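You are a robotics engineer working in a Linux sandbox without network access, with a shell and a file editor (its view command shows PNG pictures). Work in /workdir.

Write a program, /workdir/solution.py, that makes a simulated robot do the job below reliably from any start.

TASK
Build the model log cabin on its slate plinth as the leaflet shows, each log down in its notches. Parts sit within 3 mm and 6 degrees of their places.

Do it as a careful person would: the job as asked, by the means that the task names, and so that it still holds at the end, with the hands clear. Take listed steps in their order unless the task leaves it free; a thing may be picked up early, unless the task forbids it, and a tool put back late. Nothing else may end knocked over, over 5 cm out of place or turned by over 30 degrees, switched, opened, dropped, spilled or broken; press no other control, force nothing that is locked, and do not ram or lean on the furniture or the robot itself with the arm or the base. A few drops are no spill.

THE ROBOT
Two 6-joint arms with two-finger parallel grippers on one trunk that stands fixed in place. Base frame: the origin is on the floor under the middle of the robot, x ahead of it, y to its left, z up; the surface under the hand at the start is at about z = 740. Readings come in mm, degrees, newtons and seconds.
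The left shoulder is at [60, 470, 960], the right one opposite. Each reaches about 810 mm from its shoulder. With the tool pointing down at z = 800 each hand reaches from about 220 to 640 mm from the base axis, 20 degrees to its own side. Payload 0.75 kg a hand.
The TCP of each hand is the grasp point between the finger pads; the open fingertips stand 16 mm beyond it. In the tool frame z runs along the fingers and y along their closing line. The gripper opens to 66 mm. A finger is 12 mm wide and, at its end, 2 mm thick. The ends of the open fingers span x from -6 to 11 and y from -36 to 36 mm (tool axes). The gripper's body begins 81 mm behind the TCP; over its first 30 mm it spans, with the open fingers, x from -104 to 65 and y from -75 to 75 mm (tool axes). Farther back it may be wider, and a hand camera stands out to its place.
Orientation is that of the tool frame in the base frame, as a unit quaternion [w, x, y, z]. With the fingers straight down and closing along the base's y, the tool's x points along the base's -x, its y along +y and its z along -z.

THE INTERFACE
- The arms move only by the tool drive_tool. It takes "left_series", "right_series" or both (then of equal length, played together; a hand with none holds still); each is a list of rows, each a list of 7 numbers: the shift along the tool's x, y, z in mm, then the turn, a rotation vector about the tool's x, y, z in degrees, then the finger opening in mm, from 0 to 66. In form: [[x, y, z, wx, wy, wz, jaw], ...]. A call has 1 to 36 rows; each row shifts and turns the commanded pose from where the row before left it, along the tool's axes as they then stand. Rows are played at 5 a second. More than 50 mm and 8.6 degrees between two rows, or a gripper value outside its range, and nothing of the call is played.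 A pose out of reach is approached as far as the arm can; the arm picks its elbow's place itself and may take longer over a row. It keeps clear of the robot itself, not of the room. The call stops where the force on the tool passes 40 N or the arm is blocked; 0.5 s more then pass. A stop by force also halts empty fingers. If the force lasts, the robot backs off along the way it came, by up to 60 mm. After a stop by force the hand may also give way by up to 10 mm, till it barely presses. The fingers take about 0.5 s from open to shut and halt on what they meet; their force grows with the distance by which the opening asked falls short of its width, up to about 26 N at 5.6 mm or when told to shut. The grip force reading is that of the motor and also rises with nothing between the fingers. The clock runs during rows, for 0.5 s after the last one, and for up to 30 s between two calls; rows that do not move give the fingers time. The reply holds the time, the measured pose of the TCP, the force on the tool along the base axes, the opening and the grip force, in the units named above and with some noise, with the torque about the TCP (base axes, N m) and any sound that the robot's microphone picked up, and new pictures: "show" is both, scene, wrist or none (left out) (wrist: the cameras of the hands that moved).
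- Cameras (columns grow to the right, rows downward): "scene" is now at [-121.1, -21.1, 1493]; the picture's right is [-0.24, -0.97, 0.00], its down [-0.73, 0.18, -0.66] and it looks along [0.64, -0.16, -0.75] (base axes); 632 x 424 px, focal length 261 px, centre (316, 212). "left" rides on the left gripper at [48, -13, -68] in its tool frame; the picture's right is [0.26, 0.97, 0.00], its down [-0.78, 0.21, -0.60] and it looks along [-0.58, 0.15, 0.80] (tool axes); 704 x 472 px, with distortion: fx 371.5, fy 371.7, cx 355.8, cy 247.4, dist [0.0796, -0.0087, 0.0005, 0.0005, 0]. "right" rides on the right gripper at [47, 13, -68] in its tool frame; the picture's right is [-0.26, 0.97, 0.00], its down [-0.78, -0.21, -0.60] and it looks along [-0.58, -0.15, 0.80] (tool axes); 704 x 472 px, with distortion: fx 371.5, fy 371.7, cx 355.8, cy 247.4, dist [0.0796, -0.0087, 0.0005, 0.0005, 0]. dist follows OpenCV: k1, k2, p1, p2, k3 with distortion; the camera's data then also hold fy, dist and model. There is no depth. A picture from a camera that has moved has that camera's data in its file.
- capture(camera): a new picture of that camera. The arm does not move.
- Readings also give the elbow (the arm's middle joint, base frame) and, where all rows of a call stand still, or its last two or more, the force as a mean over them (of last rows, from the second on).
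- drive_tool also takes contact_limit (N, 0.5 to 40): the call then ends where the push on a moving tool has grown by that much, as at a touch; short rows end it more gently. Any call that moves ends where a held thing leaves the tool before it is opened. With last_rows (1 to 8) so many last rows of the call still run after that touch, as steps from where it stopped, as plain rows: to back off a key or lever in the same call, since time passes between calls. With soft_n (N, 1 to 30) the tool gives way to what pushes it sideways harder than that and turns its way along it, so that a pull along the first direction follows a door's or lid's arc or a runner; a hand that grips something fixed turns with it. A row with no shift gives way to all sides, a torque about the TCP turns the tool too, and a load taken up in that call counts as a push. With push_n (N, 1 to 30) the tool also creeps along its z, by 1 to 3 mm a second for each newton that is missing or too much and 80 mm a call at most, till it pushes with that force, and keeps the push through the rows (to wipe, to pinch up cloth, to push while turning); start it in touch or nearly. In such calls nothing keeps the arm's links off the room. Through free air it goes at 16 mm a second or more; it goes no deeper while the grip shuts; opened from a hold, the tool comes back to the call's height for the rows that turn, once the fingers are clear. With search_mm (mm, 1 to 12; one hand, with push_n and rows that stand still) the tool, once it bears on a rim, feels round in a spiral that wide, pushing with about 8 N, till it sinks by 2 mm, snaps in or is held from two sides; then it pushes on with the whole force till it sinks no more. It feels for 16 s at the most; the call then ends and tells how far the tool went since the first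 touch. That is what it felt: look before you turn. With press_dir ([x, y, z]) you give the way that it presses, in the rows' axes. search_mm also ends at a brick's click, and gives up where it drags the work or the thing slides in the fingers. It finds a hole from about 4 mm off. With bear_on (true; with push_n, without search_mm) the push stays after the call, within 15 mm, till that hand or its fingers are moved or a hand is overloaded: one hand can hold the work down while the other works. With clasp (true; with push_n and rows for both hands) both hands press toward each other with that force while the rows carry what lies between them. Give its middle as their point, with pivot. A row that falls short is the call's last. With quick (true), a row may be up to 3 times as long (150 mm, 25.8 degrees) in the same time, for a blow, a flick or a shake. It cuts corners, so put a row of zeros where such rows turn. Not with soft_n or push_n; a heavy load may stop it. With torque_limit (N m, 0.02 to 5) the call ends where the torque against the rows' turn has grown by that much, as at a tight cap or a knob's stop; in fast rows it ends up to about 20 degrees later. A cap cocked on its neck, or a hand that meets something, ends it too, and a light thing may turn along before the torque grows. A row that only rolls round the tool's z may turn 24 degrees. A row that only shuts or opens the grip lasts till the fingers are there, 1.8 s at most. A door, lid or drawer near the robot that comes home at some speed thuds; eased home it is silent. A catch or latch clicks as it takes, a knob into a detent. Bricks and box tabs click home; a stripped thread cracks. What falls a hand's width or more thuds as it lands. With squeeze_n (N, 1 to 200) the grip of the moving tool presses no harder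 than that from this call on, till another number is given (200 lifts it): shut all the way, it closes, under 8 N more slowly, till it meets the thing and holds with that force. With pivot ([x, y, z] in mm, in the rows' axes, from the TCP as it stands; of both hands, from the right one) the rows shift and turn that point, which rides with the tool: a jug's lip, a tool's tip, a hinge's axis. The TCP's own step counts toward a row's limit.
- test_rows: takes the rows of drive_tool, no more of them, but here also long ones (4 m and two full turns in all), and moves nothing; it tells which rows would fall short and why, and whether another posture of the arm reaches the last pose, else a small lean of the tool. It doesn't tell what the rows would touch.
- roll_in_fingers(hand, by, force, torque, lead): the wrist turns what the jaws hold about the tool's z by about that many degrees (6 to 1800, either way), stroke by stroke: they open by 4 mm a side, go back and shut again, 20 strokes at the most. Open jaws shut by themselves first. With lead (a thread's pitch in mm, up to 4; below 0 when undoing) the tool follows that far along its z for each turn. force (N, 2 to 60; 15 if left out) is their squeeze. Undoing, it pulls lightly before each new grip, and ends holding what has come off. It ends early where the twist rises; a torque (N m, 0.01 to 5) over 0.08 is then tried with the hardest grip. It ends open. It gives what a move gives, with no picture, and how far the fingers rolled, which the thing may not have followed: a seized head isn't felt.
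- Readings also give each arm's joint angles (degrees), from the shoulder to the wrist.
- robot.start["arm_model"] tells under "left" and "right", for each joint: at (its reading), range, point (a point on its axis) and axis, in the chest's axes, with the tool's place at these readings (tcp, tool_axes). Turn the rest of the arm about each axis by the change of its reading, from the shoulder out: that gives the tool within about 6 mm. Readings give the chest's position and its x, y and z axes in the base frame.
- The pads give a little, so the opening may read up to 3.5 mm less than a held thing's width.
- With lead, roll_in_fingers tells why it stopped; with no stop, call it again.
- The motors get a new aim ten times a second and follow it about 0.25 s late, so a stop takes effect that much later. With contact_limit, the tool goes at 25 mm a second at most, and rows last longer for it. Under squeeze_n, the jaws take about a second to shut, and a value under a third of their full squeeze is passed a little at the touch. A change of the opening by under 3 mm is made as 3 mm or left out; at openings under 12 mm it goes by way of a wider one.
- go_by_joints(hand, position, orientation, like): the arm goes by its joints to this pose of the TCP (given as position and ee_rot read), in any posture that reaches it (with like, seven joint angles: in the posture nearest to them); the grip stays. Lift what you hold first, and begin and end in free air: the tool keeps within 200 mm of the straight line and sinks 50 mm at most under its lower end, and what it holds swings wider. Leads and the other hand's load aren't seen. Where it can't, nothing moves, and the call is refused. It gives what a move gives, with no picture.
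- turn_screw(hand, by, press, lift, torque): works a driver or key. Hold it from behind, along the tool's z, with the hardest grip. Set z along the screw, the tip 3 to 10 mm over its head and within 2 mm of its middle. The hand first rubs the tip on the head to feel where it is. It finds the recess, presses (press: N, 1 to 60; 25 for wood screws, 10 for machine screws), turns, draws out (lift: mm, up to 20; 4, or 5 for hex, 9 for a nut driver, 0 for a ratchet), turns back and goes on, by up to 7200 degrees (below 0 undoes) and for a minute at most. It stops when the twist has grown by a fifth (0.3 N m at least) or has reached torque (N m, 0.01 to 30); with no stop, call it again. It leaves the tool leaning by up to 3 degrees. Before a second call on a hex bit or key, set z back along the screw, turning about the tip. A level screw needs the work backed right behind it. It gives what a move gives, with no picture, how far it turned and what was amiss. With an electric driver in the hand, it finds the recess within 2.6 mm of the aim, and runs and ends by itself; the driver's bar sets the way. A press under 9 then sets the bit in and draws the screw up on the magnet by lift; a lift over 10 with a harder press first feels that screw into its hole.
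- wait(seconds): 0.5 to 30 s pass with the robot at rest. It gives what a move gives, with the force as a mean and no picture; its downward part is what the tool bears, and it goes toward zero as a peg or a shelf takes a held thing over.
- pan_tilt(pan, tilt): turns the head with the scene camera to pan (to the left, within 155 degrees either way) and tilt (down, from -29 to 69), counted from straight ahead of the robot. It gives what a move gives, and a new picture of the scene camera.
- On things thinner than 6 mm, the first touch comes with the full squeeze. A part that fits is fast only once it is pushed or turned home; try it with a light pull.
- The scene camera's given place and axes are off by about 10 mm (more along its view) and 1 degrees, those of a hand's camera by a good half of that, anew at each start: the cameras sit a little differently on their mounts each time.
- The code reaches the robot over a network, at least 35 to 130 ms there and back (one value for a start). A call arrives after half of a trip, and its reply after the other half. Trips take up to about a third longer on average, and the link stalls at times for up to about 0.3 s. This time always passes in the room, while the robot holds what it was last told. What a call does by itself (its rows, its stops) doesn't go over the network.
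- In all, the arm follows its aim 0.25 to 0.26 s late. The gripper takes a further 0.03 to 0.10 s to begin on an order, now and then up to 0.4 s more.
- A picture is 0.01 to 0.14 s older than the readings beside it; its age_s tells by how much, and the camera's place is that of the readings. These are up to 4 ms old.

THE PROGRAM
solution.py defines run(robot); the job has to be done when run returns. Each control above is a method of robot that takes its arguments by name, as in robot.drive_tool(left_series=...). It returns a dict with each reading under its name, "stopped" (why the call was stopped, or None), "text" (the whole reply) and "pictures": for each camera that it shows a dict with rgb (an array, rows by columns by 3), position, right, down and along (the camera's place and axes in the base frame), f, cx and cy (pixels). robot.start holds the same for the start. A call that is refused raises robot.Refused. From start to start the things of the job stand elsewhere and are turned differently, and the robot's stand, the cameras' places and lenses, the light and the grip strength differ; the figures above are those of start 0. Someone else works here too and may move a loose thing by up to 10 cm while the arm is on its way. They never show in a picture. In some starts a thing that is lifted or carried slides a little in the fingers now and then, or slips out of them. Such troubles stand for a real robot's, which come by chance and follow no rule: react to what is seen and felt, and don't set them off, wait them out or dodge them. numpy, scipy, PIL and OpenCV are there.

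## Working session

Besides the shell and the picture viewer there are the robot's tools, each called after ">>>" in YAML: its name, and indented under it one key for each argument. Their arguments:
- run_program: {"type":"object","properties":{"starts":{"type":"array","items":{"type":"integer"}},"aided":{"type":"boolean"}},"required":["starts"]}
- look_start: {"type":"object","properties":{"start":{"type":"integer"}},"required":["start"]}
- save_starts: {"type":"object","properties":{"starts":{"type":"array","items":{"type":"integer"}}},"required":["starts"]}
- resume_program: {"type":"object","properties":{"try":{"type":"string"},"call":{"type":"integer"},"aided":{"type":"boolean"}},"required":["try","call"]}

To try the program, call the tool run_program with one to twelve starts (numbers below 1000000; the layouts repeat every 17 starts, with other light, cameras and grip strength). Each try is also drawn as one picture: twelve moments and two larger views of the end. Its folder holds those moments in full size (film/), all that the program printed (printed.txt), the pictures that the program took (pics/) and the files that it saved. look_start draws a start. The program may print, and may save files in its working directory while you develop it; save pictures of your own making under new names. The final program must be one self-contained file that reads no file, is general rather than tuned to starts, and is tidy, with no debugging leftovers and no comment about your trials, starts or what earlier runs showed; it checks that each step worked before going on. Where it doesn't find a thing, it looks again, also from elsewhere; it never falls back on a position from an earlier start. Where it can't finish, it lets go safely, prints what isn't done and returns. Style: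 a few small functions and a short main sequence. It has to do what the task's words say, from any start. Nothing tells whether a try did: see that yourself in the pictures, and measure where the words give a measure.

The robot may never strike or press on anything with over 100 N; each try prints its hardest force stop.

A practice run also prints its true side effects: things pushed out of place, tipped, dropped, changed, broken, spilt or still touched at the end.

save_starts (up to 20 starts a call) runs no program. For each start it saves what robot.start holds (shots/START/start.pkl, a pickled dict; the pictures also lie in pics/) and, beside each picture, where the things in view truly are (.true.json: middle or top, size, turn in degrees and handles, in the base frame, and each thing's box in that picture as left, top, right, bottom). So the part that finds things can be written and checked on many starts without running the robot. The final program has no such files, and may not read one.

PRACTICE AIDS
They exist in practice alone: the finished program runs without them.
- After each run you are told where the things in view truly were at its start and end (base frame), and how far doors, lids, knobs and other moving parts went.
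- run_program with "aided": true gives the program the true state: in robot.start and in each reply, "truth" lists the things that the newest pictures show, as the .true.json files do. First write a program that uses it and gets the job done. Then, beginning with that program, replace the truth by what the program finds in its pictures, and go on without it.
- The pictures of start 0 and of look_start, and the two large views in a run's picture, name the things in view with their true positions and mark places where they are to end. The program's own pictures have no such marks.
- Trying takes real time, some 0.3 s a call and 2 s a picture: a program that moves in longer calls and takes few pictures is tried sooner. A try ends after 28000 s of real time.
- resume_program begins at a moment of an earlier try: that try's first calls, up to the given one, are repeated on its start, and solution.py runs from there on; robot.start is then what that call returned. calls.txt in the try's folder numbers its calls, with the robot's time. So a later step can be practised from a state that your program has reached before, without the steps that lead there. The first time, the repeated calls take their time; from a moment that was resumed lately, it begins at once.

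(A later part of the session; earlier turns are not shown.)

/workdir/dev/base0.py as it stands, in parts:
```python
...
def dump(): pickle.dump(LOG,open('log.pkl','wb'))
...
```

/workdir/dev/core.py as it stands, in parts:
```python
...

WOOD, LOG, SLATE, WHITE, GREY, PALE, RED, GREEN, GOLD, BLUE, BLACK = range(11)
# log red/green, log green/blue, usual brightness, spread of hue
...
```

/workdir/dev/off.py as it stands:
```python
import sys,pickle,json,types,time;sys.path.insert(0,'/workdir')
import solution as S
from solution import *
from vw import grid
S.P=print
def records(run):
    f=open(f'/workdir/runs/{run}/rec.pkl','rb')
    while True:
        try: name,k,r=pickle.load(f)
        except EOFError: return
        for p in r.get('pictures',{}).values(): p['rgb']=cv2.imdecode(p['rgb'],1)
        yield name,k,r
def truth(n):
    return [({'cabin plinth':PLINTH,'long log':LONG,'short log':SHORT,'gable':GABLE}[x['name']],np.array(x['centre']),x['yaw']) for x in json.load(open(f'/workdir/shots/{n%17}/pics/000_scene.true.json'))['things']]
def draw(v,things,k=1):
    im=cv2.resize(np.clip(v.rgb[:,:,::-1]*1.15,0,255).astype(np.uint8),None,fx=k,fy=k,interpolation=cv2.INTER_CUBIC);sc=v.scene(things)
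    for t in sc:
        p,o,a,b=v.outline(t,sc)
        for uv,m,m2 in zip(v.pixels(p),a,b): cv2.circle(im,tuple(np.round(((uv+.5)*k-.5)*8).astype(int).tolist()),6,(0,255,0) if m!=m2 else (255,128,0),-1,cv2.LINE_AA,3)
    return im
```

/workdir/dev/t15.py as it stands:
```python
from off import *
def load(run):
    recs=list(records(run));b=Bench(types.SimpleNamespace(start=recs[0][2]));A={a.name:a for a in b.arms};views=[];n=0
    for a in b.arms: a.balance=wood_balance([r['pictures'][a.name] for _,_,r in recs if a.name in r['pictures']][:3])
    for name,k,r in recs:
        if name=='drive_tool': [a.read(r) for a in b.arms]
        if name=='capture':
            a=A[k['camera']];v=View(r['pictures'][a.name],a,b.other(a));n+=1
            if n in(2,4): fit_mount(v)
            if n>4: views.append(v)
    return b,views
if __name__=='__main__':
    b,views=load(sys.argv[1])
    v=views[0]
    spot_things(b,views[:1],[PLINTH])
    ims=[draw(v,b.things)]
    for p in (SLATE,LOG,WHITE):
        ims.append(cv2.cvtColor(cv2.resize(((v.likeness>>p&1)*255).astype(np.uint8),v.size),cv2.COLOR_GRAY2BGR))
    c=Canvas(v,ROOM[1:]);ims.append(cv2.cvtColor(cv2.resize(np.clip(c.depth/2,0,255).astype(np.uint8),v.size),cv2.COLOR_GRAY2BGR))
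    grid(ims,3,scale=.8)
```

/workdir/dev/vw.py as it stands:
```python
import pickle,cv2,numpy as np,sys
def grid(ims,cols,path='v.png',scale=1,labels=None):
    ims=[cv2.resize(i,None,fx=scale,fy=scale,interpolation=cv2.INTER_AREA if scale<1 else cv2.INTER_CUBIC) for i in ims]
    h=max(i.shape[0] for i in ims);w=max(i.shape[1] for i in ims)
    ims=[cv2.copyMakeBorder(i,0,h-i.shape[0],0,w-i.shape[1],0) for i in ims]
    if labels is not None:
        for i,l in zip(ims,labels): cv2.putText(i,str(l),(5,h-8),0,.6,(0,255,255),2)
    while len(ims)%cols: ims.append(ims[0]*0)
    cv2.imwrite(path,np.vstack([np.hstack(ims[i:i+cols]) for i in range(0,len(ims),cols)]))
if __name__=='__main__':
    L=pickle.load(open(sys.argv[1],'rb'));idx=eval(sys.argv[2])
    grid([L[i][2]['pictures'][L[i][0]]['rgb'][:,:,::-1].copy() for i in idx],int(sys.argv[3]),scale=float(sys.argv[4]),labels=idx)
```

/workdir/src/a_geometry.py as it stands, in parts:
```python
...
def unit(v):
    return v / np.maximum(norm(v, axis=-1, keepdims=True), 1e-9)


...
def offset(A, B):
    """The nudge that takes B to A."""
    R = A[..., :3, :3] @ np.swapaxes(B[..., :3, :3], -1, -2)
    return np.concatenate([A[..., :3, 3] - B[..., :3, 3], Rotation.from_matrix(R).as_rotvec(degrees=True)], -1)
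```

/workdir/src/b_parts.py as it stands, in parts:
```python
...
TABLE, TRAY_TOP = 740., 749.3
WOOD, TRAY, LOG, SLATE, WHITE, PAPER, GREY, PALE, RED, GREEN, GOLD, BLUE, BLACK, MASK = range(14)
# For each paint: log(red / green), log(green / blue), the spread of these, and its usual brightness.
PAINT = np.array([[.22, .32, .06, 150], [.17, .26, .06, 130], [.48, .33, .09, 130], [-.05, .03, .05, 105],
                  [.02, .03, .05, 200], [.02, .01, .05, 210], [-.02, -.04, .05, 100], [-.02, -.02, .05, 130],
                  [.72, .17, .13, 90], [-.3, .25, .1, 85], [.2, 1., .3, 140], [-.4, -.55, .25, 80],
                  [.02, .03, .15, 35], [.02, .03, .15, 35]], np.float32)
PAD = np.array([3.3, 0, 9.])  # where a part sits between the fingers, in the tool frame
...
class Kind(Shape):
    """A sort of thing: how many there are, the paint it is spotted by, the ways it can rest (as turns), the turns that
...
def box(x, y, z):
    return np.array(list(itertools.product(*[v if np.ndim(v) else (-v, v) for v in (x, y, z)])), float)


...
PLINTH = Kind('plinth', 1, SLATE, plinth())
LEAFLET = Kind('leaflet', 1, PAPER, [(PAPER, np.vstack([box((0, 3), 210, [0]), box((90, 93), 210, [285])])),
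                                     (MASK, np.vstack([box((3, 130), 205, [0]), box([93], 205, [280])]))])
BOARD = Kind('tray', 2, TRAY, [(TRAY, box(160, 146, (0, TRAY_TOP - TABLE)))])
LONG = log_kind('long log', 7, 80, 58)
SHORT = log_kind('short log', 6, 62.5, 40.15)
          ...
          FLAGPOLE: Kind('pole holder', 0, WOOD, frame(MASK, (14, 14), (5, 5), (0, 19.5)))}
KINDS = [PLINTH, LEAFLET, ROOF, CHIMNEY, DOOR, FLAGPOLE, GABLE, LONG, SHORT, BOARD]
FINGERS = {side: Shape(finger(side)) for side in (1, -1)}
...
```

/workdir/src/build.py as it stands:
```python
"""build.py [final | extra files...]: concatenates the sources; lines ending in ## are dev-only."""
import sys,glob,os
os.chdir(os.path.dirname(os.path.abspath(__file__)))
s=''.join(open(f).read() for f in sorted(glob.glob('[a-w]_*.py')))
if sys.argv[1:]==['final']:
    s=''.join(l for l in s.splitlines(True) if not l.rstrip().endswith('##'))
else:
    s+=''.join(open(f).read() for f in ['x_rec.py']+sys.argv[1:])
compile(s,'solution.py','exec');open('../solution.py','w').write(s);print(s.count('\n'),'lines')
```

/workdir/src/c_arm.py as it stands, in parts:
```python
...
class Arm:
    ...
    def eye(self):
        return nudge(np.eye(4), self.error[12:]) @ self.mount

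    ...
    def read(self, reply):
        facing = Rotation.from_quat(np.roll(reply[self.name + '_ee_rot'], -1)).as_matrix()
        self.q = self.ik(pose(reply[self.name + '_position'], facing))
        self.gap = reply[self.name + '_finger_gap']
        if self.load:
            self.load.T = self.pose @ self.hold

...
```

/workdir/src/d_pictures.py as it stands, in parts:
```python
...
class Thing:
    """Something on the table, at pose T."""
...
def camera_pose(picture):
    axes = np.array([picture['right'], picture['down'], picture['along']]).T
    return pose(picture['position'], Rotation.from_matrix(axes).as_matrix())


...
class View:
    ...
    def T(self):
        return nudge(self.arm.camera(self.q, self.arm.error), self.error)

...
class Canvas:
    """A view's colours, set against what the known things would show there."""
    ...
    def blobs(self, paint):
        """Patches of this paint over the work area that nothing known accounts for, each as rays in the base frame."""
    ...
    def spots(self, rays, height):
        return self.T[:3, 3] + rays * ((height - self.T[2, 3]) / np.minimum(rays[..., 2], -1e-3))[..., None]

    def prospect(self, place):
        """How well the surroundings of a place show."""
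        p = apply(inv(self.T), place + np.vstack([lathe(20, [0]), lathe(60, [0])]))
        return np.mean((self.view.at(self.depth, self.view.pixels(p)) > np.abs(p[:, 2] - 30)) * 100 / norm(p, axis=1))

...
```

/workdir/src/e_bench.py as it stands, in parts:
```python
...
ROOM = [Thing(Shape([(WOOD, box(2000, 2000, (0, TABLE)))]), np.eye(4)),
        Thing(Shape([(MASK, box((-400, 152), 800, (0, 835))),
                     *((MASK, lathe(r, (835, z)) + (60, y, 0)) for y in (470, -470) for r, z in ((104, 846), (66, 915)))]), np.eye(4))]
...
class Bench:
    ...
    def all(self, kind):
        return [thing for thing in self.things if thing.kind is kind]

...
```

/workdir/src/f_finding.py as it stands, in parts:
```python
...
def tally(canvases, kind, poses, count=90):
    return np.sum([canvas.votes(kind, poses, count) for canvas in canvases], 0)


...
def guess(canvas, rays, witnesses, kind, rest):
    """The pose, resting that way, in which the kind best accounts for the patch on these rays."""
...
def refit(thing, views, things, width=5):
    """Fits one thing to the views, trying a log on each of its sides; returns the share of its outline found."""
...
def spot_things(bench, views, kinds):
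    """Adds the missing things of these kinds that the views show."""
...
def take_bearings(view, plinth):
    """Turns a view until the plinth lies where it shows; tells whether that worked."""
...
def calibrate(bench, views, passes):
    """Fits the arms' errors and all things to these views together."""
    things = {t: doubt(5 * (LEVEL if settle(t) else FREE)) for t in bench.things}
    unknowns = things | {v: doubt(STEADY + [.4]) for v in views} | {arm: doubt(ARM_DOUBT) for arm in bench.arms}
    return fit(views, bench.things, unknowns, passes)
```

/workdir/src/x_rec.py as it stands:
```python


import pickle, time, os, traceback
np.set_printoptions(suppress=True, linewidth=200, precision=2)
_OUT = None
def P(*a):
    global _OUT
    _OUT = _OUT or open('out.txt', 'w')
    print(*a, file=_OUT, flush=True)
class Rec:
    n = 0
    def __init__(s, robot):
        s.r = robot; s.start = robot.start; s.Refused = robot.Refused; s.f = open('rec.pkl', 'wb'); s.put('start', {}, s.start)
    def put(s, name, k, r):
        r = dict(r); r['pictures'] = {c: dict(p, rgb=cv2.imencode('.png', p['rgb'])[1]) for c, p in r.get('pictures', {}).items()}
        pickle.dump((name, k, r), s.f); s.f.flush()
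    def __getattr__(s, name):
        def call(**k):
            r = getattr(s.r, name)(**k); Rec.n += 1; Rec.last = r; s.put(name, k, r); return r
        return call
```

View /workdir/dev/v.png

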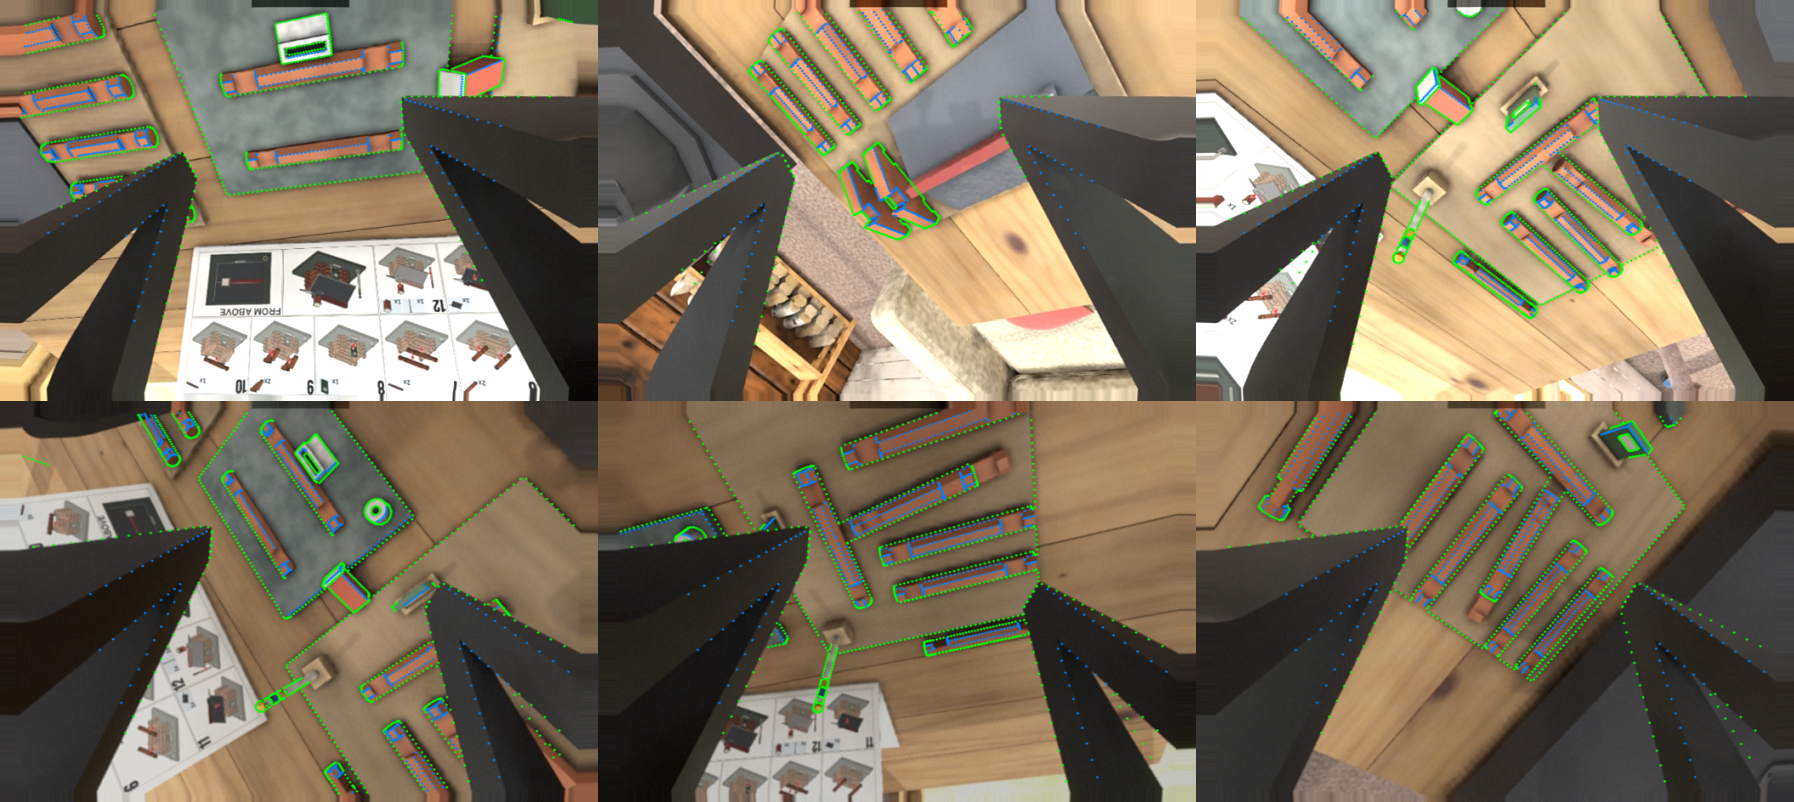

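```bash
cd /workdir/dev; cat > t16.py <<'EOF'
from t15 import *
def calibrated(run):
    b,views=load(run)
    spot_things(b,views[:1],[PLINTH]);pl=b.things[0]
    good=[v for v in views[:4]+views[10:13] if take_bearings(v,pl)]
    calibrate(b,good,[(3,),(4,2),(2,1)])
    return b,views
if __name__=='__main__':
    b,views=calibrated(sys.argv[1])
    grid([draw(v,b.things) for v in views],5,scale=.55,labels=range(17))
EOF
python t16.py 009_start13
```

```text
  explain plinth 3033 [ 369.72 -211.23  765.  ] q 0.85 share 0.63 [ 406.73 -211.9   739.99] [-0.  0.  1.] 0
bearings right [ 3.01 24.04 -0.52 -3.99  0.46 -0.89 -0.04] 0.75 370
bearings right [-18.65  22.63   0.28  -2.43   0.92   0.31  -0.05] 0.71 389
bearings right [-1.23  9.25 -1.52 -3.12  1.55 -1.29  0.05] 0.71 335
bearings right [ 8.76 19.28 -3.97 -3.92  0.86 -1.28 -0.08] 0.74 292
bearings left [20.75 23.84 -0.9  -2.47  2.37 -3.5  -0.09] 0.82 439
bearings left [16.89 34.06  3.   -1.92  3.09 -3.35 -0.03] 0.81 414
bearings left [ 8.22 40.5  -0.19 -2.12  3.35 -4.04 -0.17] 0.82 330
```

View /workdir/dev/v.png

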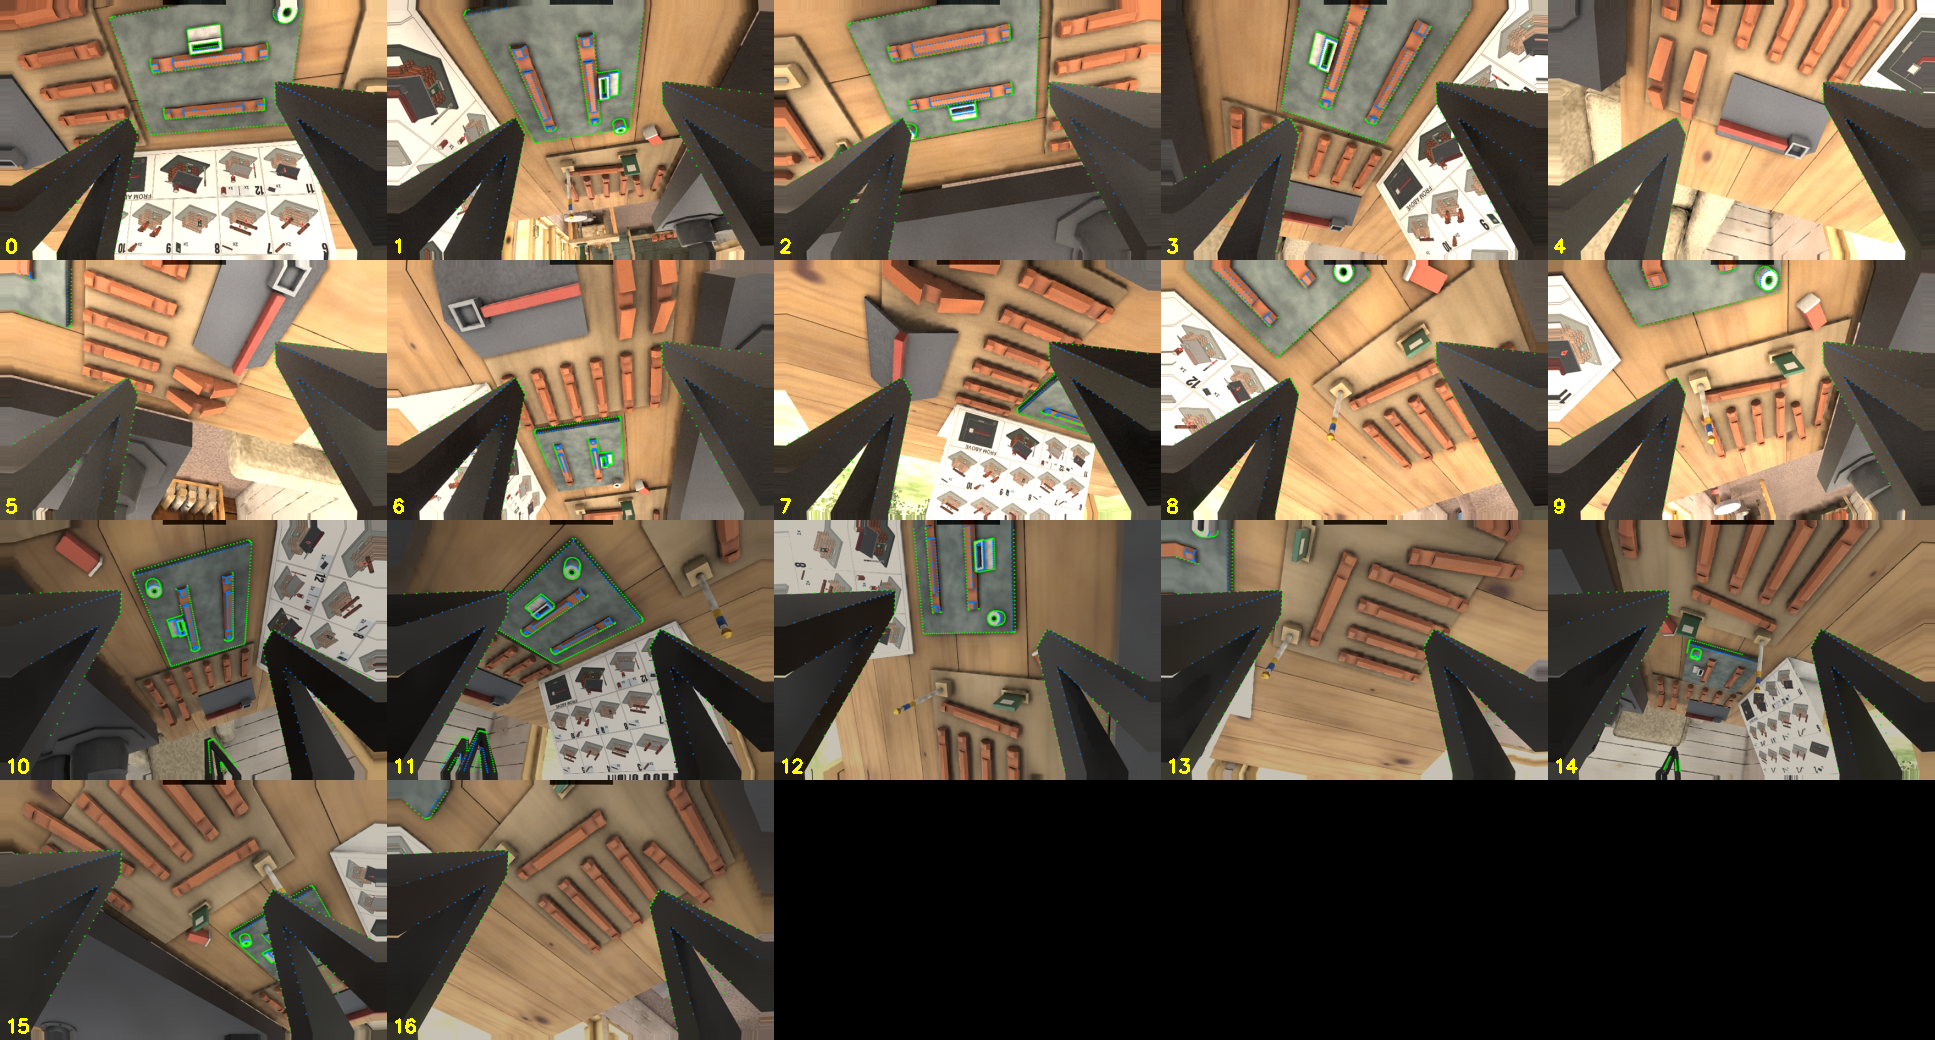

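```bash
cd /workdir; ls runs/009_start13 runs/009_start13/film pics | head -60
```

```text
pics:

runs/009_start13:
calls.txt
film
film.png
out.txt
pics
printed.txt
rec.pkl
solution.py

runs/009_start13/film:
00_0s.png
01_5s.png
02_13s.png
03_25s.png
04_32s.png
05_40s.png
06_55s.png
07_62s.png
08_70s.png
09_78s.png
10_84s.png
11_84s.png
```

```bash
cd /workdir/dev; cat > t17.py <<'EOF'
from t16 import *
b,views=calibrated('009_start13')
sc=next(records('009_start13'))[2]['pictures']['scene']
grid([draw(views[i],b.things) for i in (7,11,14,15,6)]+[sc['rgb'][:,:,::-1].copy()],3,scale=1)
pickle.dump([(v.T,v.f,v.centre) for v in views]+[(camera_pose(sc),sc['f'],np.array([sc['cx'],sc['cy']])-.5)],open('c13.pkl','wb'))
EOF
python t17.py >/dev/null
```

```text
(no output)
```

View /workdir/dev/v.png

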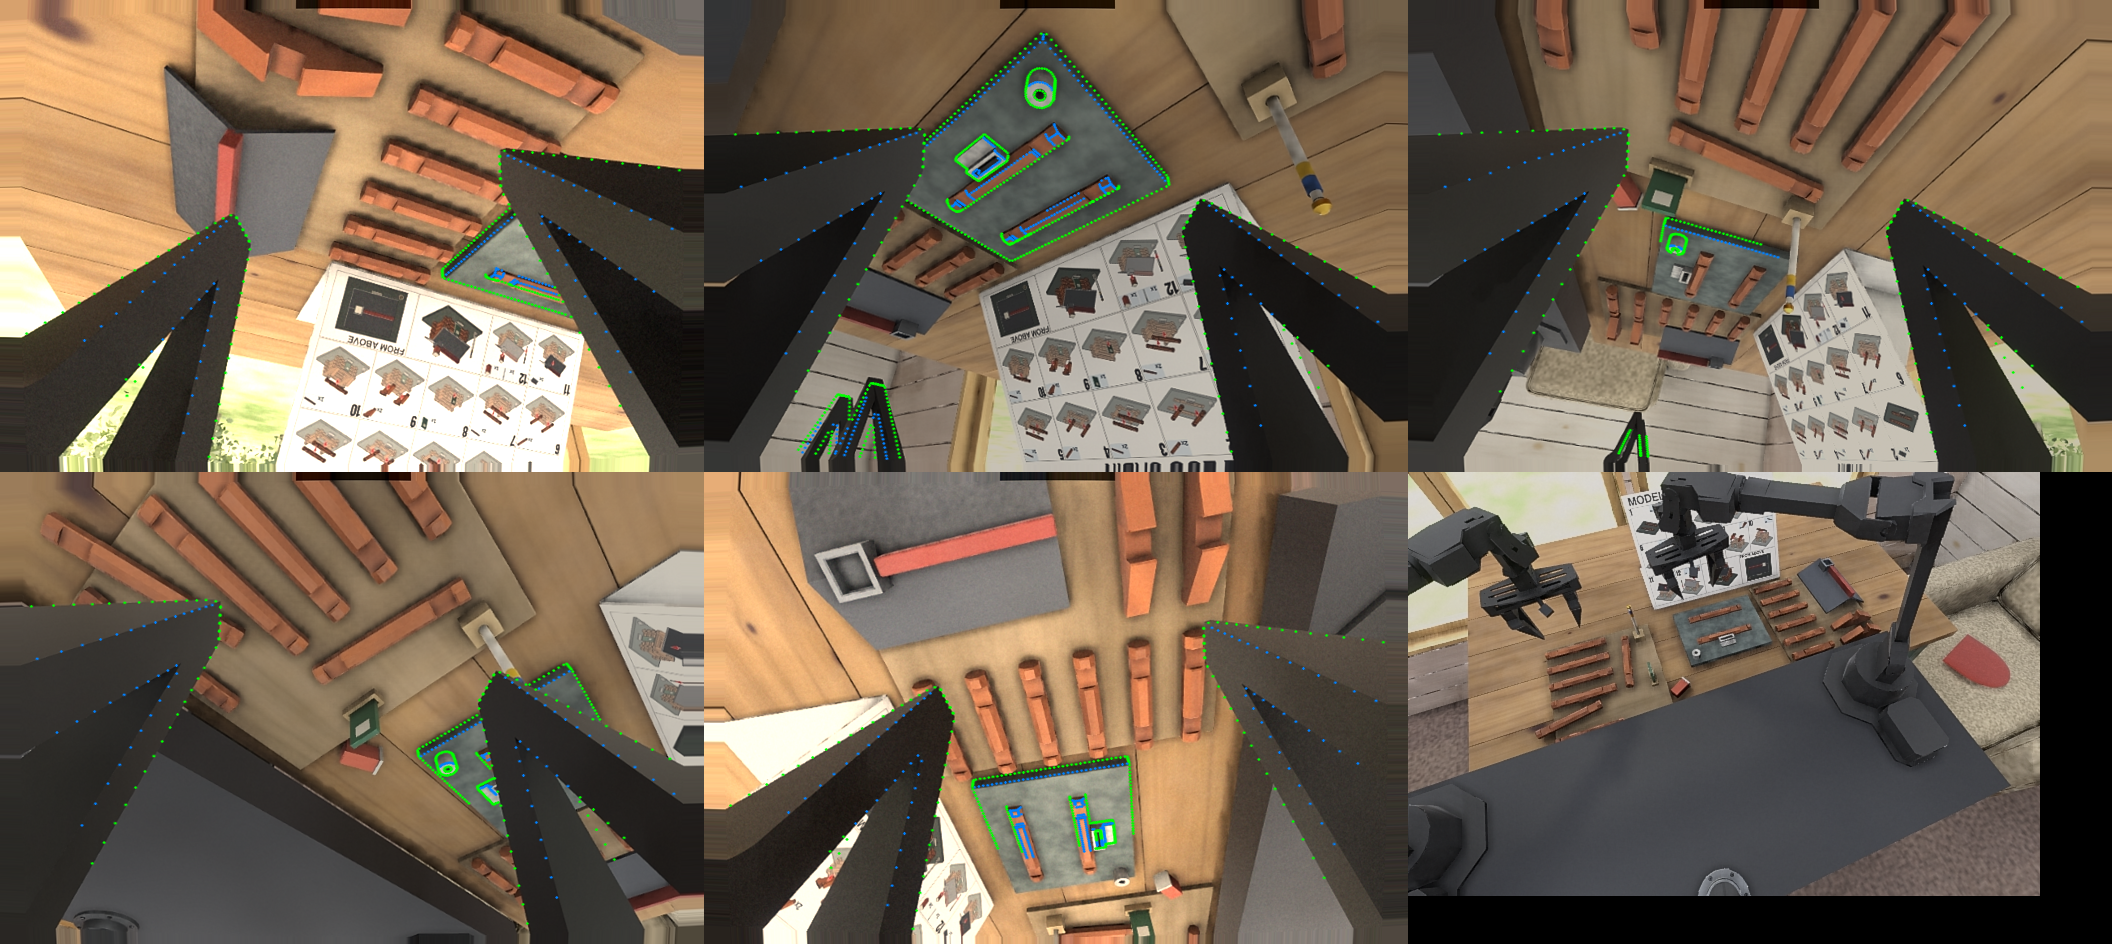

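```bash
cd /workdir/dev; cat > /tmp/a.py <<'EOF'
import sys;sys.path.insert(0,'/workdir/dev')
from off import *
from scipy.optimize import least_squares
C=pickle.load(open('c13.pkl','rb'))
def ray(i,uv): T,f,c=C[i];return T[:3,3],unit(T[:3,:3]@np.r_[(np.array(uv)-c)/f,1])
def tab(i,uv,z=741): o,d=ray(i,uv);return o+d*(z-o[2])/d[2]
for i,uv in((11,(525,183)),(14,(434,250)),(15,(600,132)),(17,(242,137)),(11,(275,293)),(7,(331,264)),(14,(349,330)),(6,(192,234)),(17,(372,106)),(7,(297,315)),(15,(668,82))): print(i,tab(i,uv))
def plane(i,a,b): return unit(np.cross(ray(i,a)[1],ray(i,b)[1]))
N=np.array([plane(11,(275,293),(322,470)),plane(7,(331,264),(277,468)),plane(7,(586,338),(565,470)),plane(14,(434,250),(527,445)),plane(14,(349,330),(395,468)),plane(17,(242,137),(212,22))])
d=np.linalg.svd(N)[2][-1];d*=np.sign(d[2]);print(d,np.degrees(np.arccos(d[2])),N@d)
p=tab(17,(242,137));o,r=ray(17,(212,22));print(np.linalg.lstsq(np.c_[d,-r],o-p,rcond=None)[:2])
EOF
python /tmp/a.py; python - <<'EOF'
import sys;sys.path.insert(0,'/workdir/dev')
from vw import *
grid([cv2.imread(f'/workdir/shots/{i}/pics/000_scene.png')[:290] for i in range(17)],4,scale=.78,labels=range(17),path='/workdir/dev/v.png')
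EOF
```

```text
11 [547.61 -56.11 741.  ]
14 [544.98 -63.46 741.  ]
15 [544.44 -60.59 741.  ]
17 [548.05 -56.2  741.  ]
11 [ 531.77 -479.47  741.  ]
7 [ 541.71 -471.67  741.  ]
14 [ 533.8 -455.5  741. ]
6 [ 529.03 -459.09  741.  ]
17 [ 523.83 -475.43  741.  ]
7 [ 714.17 -480.72  741.  ]
15 [605.19 -55.57 741.  ]
[ 0.48 -0.03  0.88] 28.76493632807487 [ 0.03  0.01 -0.    0.   -0.02 -0.02]
(array([298.46, 956.54]), array([51.72]))
```

View /workdir/dev/v.png

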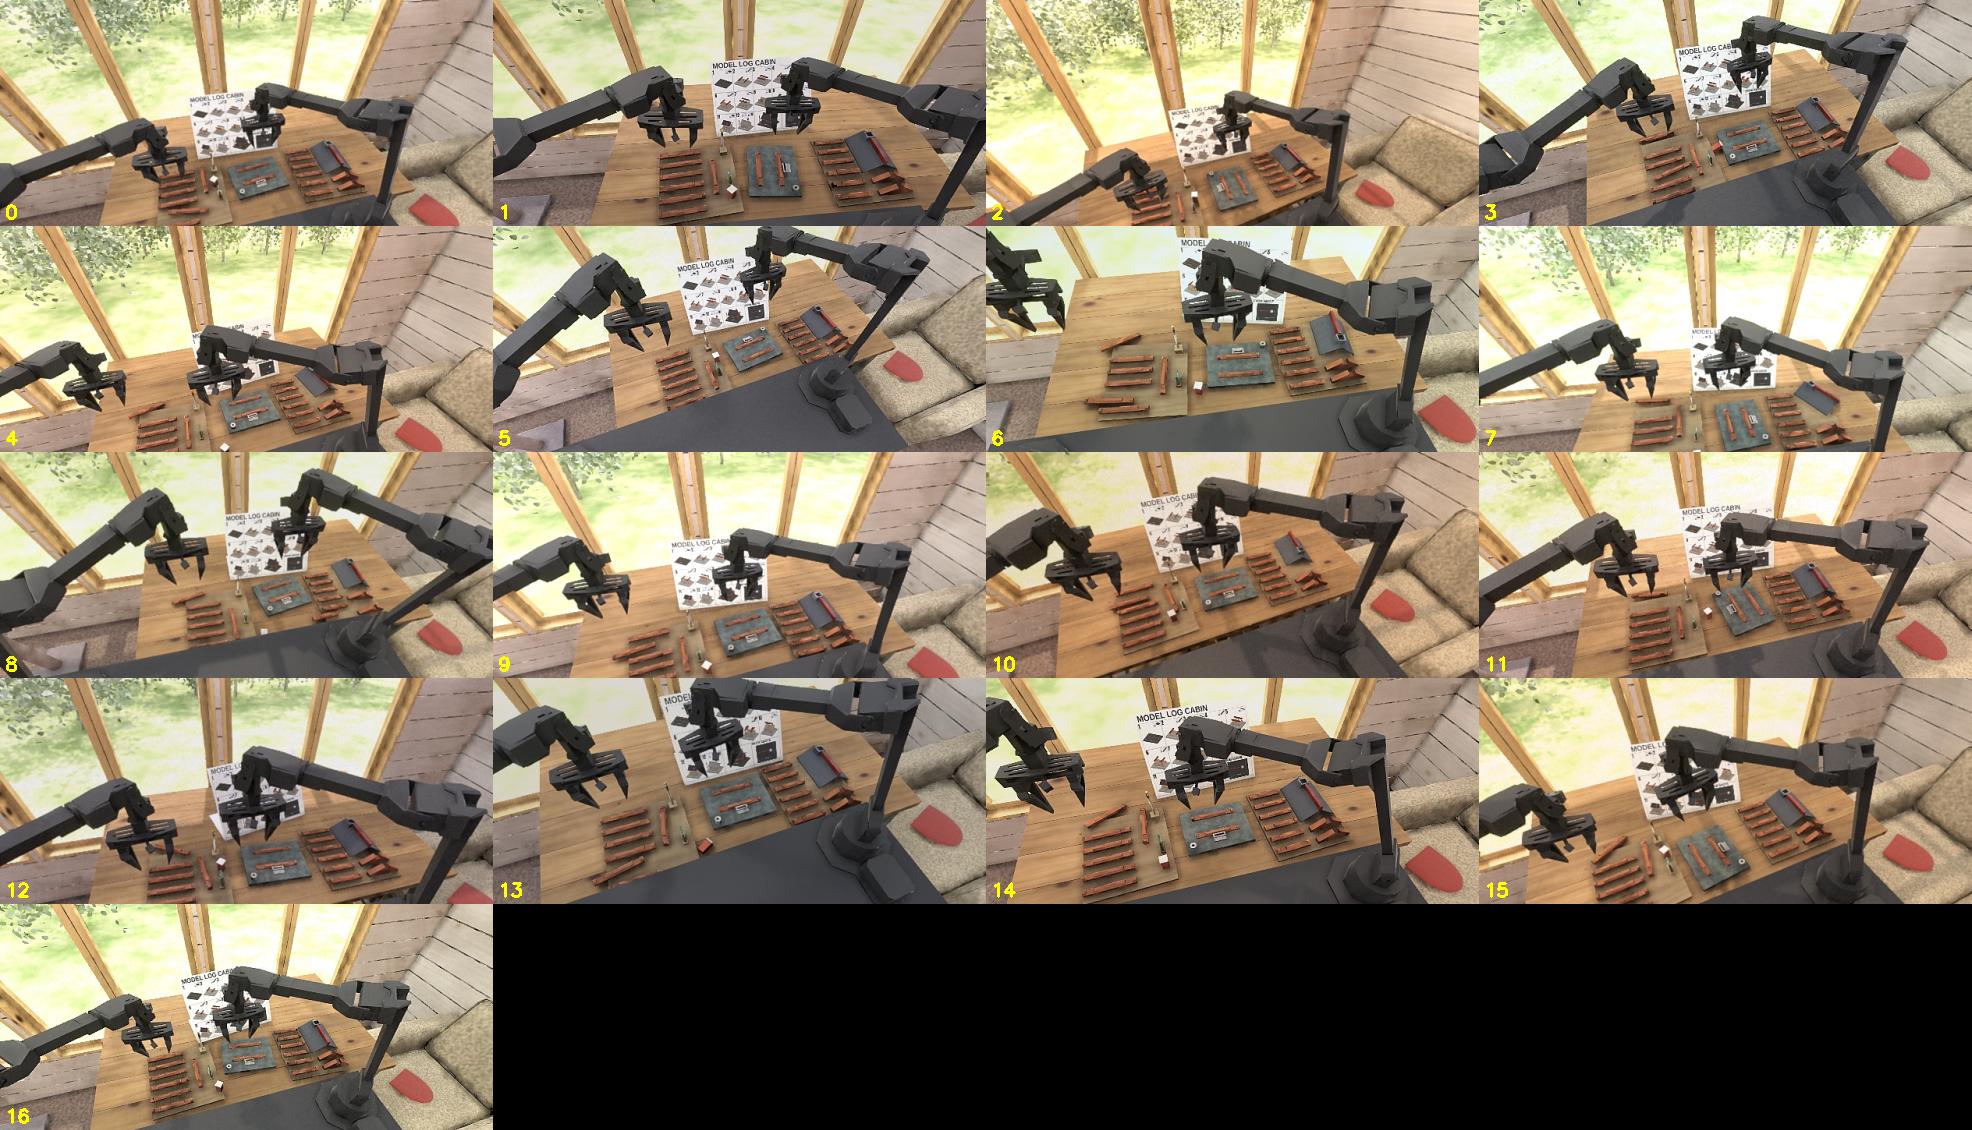

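```bash
cd /workdir/src; python - <<'EOF'
import re
s=open('b_parts.py').read()
a=s.index("LEAFLET = Kind");b=s.index("LONG = log_kind")
s=s[:a]+"LEAFLET = Kind('leaflet', 1, PAPER, [(PAPER, np.vstack([box((0, 178), 210, [0]), box((148, 152), 210, [259])]))])\n"+s[b:]
s=s.replace(", SHORT, BOARD]",", SHORT]")
s=s.replace("WOOD, TRAY, LOG,","WOOD, LOG,").replace("range(14)","range(13)")
s=s.replace("""PAINT = np.array([[.22, .32, .06, 150], [.17, .26, .06, 130], [.48, .33, .09, 130], [-.05, .03, .05, 105],
                  [.02, .03, .05, 200], [.02, .01, .05, 210], [-.02, -.04, .05, 100], [-.02, -.02, .05, 130],
                  [.72, .17, .13, 90], [-.3, .25, .1, 85], [.2, 1., .3, 140], [-.4, -.55, .25, 80],
                  [.02, .03, .15, 35], [.02, .03, .15, 35]], np.float32)""",
"""PAINT = np.array([[.22, .32, .07, 150], [.48, .33, .09, 130], [-.05, .03, .05, 105], [.02, .03, .05, 200],
                  [.02, .01, .05, 210], [-.02, -.04, .05, 100], [-.02, -.02, .05, 130], [.72, .17, .13, 90],
                  [-.3, .25, .1, 85], [.2, 1., .3, 140], [-.4, -.55, .25, 80], [.02, .03, .15, 35],
                  [.02, .03, .15, 35]], np.float32)""")
open('b_parts.py','w').write(s)
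s=open('d_pictures.py').read()
s=re.sub(r".*like\[\.\.\., TRAY\].*\n","",s)
open('d_pictures.py','w').write(s)
EOF
python build.py; cd ../dev; cat > t14.py <<'EOF'
from t16 import *
def survey(run,show=None):
    t0=time.time();b,views=calibrated(run);pl=b.things[0]
    spot_things(b,views,KINDS)
    f=calibrate(b,views,[(6,4),(3,2)])
    b.things=[t for t in b.things if t.kind.paint!=LOG or f[t][0]>.9*f[pl][0]]
    spot_things(b,views,KINDS)
    f=calibrate(b,views,[(2,1.2)]);print(time.time()-t0)
    E=np.array([v.error for v in views]);print('view err',E.std(0),np.abs(E).max(0),E[:,6].mean())
    print(' | '.join('%s %.2f z%.1f %s'%(t.kind.name,f[t][0],t.T[2,3],'' if abs(t.T[2,2])>.9999 else t.T[2,:3]) for t in b.things))
    print('MISSING',[(k.name,k.count-len(b.all(k))) for k in KINDS if len(b.all(k))<k.count])
    tr=truth(int(run.split('start')[1]))
    E=np.array([min([t.middle-c for t in b.all(k)],key=norm) for k,c,y in tr if k is not PLINTH]);print('vs truth',E.mean(0),np.abs(E-E.mean(0)).max(0))
    if show: grid([draw(views[i],b.things) for i in show],3,scale=.85)
    return b,views
if __name__=='__main__':
    if len(sys.argv)<3: S.P=lambda *a:0
    survey(sys.argv[1],eval(sys.argv[2]) if sys.argv[2:] else None)
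EOF
export OMP_NUM_THREADS=1 OPENBLAS_NUM_THREADS=1; for n in 3 6 8 10 11 13; do echo 009_start$n; done | xargs -P2 -I{} sh -c 'python t14.py {} > /tmp/{}.txt 2>&1'; tail /tmp/009_start*.txt
```

```text
941 lines
==> /tmp/009_start10.txt <==
26.686374187469482
view err [0.21 0.29 0.18 0.07 0.05 0.07 0.1 ] [0.48 0.71 0.33 0.15 0.14 0.18 0.32] -0.17245930958729264
plinth 0.80 z740.1  | roof 0.76 z745.4 [-0.   -0.07  1.  ] | chimney 0.78 z749.3  | door 0.72 z749.3  | door holder 0.00 z750.5 [-0.01 -0.06  1.  ] | flagpole 0.61 z749.3  | pole holder 0.00 z750.7  | long log 0.78 z758.7  | long log 0.80 z758.7  | short log 0.80 z758.6  | long log 0.80 z758.7  | long log 0.80 z758.6  | long log 0.78 z758.6  | short log 0.76 z758.6  | short log 0.80 z758.7  | gable 0.80 z749.3  | short log 0.80 z759.1 [ 0.    0.71 -0.71] | short log 0.81 z758.6  | long log 0.52 z759.5 [0.01 0.68 0.73] | short log 0.81 z758.6  | long log 0.79 z758.6  | gable 0.56 z742.8 [ 0.07 -0.01  1.  ]
MISSING [('leaflet', 1)]
vs truth [  4.5  -13.35  -0.77] [63.32 27.94  6.1 ]

==> /tmp/009_start11.txt <==
26.381377696990967
view err [0.14 0.1  0.14 0.04 0.03 0.04 0.11] [0.3  0.19 0.37 0.08 0.07 0.09 0.35] -0.17783315776276945
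plinth 0.80 z740.0  | roof 0.74 z749.3  | chimney 0.76 z740.1  | door 0.72 z749.3  | door holder 0.00 z749.5 [ 0.01 -0.03  1.  ] | flagpole 0.71 z749.3  | pole holder 0.00 z749.3  | gable 0.78 z749.3  | long log 0.77 z758.7  | long log 0.79 z758.7  | long log 0.79 z758.7  | long log 0.77 z759.0 [-0.    0.71 -0.71] | long log 0.79 z758.7  | long log 0.78 z758.7  | short log 0.74 z749.8 [ 0.  1. -0.] | short log 0.79 z758.6  | short log 0.79 z758.6  | short log 0.78 z758.6  | short log 0.78 z758.6  | short log 0.79 z758.6  | long log 0.60 z758.6  | gable 0.67 z749.3 
MISSING [('leaflet', 1)]
vs truth [ 0.08 -5.37  0.27] [107.23   4.6    8.39]

==> /tmp/009_start13.txt <==
22.292085647583008
view err [0.11 0.15 0.17 0.06 0.03 0.05 0.11] [0.28 0.22 0.37 0.1  0.06 0.09 0.4 ] -0.19127951314643213
plinth 0.76 z740.0  | roof 0.70 z745.4 [0.   0.07 1.  ] | chimney 0.70 z750.9 [0.   1.   0.05] | door 0.71 z749.3  | door holder 0.00 z749.5 [0.   0.04 1.  ] | flagpole 0.30 z742.6 [-0.05  0.96  0.27] | gable 0.78 z749.3  | short log 0.77 z758.6  | long log 0.79 z758.6  | long log 0.79 z758.6  | long log 0.73 z758.4 [ 0.01  0.6  -0.8 ] | short log 0.81 z758.7  | gable 0.79 z749.3  | short log 0.70 z758.7  | long log 0.80 z758.7  | short log 0.81 z758.6  | short log 0.82 z758.6  | short log 0.76 z759.1 [-0.  1.  0.] | long log 0.71 z758.6  | long log 0.78 z758.7 [0.   0.78 0.62] | long log 0.54 z759.1 [-0.    0.71  0.71]
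MISSING [('leaflet', 1)]
vs truth [-4.13 18.48 -0.27] [62.9  87.69  0.4 ]

==> /tmp/009_start3.txt <==
24.245819091796875
view err [0.2  0.18 0.2  0.05 0.05 0.04 0.11] [0.44 0.4  0.37 0.11 0.09 0.08 0.28] -0.11957782169561373
plinth 0.80 z740.0  | roof 0.75 z749.3  | chimney 0.74 z749.5 [-0.01  0.9   0.44] | door 0.72 z749.3  | door holder 0.00 z749.1  | flagpole 0.63 z749.3  | pole holder 0.00 z749.4  | gable 0.77 z749.3  | long log 0.78 z758.7  | gable 0.79 z749.3  | short log 0.80 z758.6  | long log 0.75 z749.8 [-0.  1. -0.] | long log 0.78 z758.7  | long log 0.80 z758.7  | long log 0.80 z758.6  | long log 0.76 z758.7  | short log 0.79 z758.7  | short log 0.80 z758.6  | short log 0.80 z758.7  | short log 0.81 z758.6  | short log 0.78 z759.1 [-0.    0.71 -0.71] | long log 0.78 z758.7 
MISSING [('leaflet', 1)]
vs truth [-3.74 12.41 -0.31] [2.58 1.8  0.37]

==> /tmp/009_start6.txt <==
22.566093921661377
view err [0.16 0.18 0.18 0.04 0.05 0.05 0.08] [0.38 0.39 0.36 0.12 0.1  0.1  0.28] -0.12360413626727992
plinth 0.78 z740.0  | roof 0.75 z745.6 [-0.   -0.07  1.  ] | chimney 0.77 z740.1  | door 0.71 z749.3  | door holder 0.00 z750.4 [-0.05 -0.04  1.  ] | flagpole 0.68 z749.3  | pole holder 0.00 z749.7  | gable 0.77 z749.3  | long log 0.77 z758.6  | long log 0.77 z758.6  | long log 0.76 z759.1 [0.   0.71 0.71] | long log 0.76 z759.1 [0.   0.71 0.71] | gable 0.72 z749.3  | short log 0.80 z758.6  | long log 0.78 z758.6  | long log 0.79 z758.7  | short log 0.80 z758.7  | short log 0.79 z758.6  | short log 0.80 z758.6  | short log 0.79 z758.6  | long log 0.75 z757.2 [0.08 0.12 0.99] | short log 0.79 z758.6  | leaflet 0.32 z740.0 
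MISSING []
vs truth [ 5.06 -4.36 -0.26] [1.75 1.07 0.49]

==> /tmp/009_start8.txt <==
24.41110897064209
view err [0.15 0.13 0.14 0.04 0.04 0.03 0.08] [0.3  0.3  0.27 0.08 0.08 0.06 0.27] -0.13003844061168188
plinth 0.78 z740.0  | roof 0.74 z744.9 [-0.    0.07  1.  ] | chimney 0.79 z740.0  | door 0.72 z749.3  | door holder 0.00 z749.4  | flagpole 0.69 z749.3  | pole holder 0.00 z749.4  | gable 0.81 z749.3  | long log 0.80 z758.7  | short log 0.81 z758.6  | long log 0.82 z758.7  | long log 0.80 z758.7  | short log 0.82 z758.6  | long log 0.79 z758.6  | short log 0.82 z758.7  | long log 0.80 z758.6  | long log 0.82 z758.7  | short log 0.82 z758.6  | gable 0.81 z749.3  | long log 0.80 z758.6  | short log 0.79 z758.6  | short log 0.82 z758.6 
MISSING [('leaflet', 1)]
vs truth [ 4.31 -3.26 -0.36] [1.47 1.48 0.04]
```

```bash
cd /workdir/dev; cat > t18.py <<'EOF'
from t16 import *
S.P=lambda *a:0
ims=[]
for n in (3,13,8):
    b,views=calibrated('009_start%d'%n)
    cs=[Canvas(v,b.things+ROOM[1:]) for v in views]
    c,rays=max([(c,r) for c in cs for r in c.blobs(PAPER)],key=lambda p:len(p[1]))
    place=c.spots(rays.mean(0),TABLE+25);w=sorted(cs,key=lambda d:-d.prospect(place)-9*(d is c))[:5]
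    t=Thing(LEAFLET,guess(c,rays,w,LEAFLET,np.eye(3)));print(offset(t.T,np.eye(4)),tally(w,LEAFLET,t.T[None]).T)
    print(refit(t,[x.view for x in w],b.things),offset(t.T,np.eye(4)))
    print(refit(t,[x.view for x in w],b.things,12),offset(t.T,np.eye(4)))
    ims+=[draw(x.view,b.things+[t]) for x in w[:4]]
grid(ims,4,scale=.7)
EOF
python t18.py
```

```text
[ 883.2  -496.26  740.      0.      0.    -73.45] [[0.48 0.04]]
0.0 [ 883.2  -496.26  740.      0.      0.    -73.45]
0.0 [ 883.2  -496.26  740.      0.      0.    -73.45]
[ 591.24 -310.39  740.      0.      0.     29.13] [[0.53 0.11]]
0.10413052369434872 [ 592.79 -309.44  740.     -0.      0.     27.08]
0.11908457735829107 [ 595.39 -309.09  740.      0.      0.     26.38]
[ 734.45 -192.39  740.      0.      0.    -21.98] [[0.57 0.04]]
0.06262674016323057 [ 735.38 -191.24  740.     -0.      0.    -22.31]
0.05901593422832021 [ 735.88 -191.06  740.     -0.      0.    -22.27]
```

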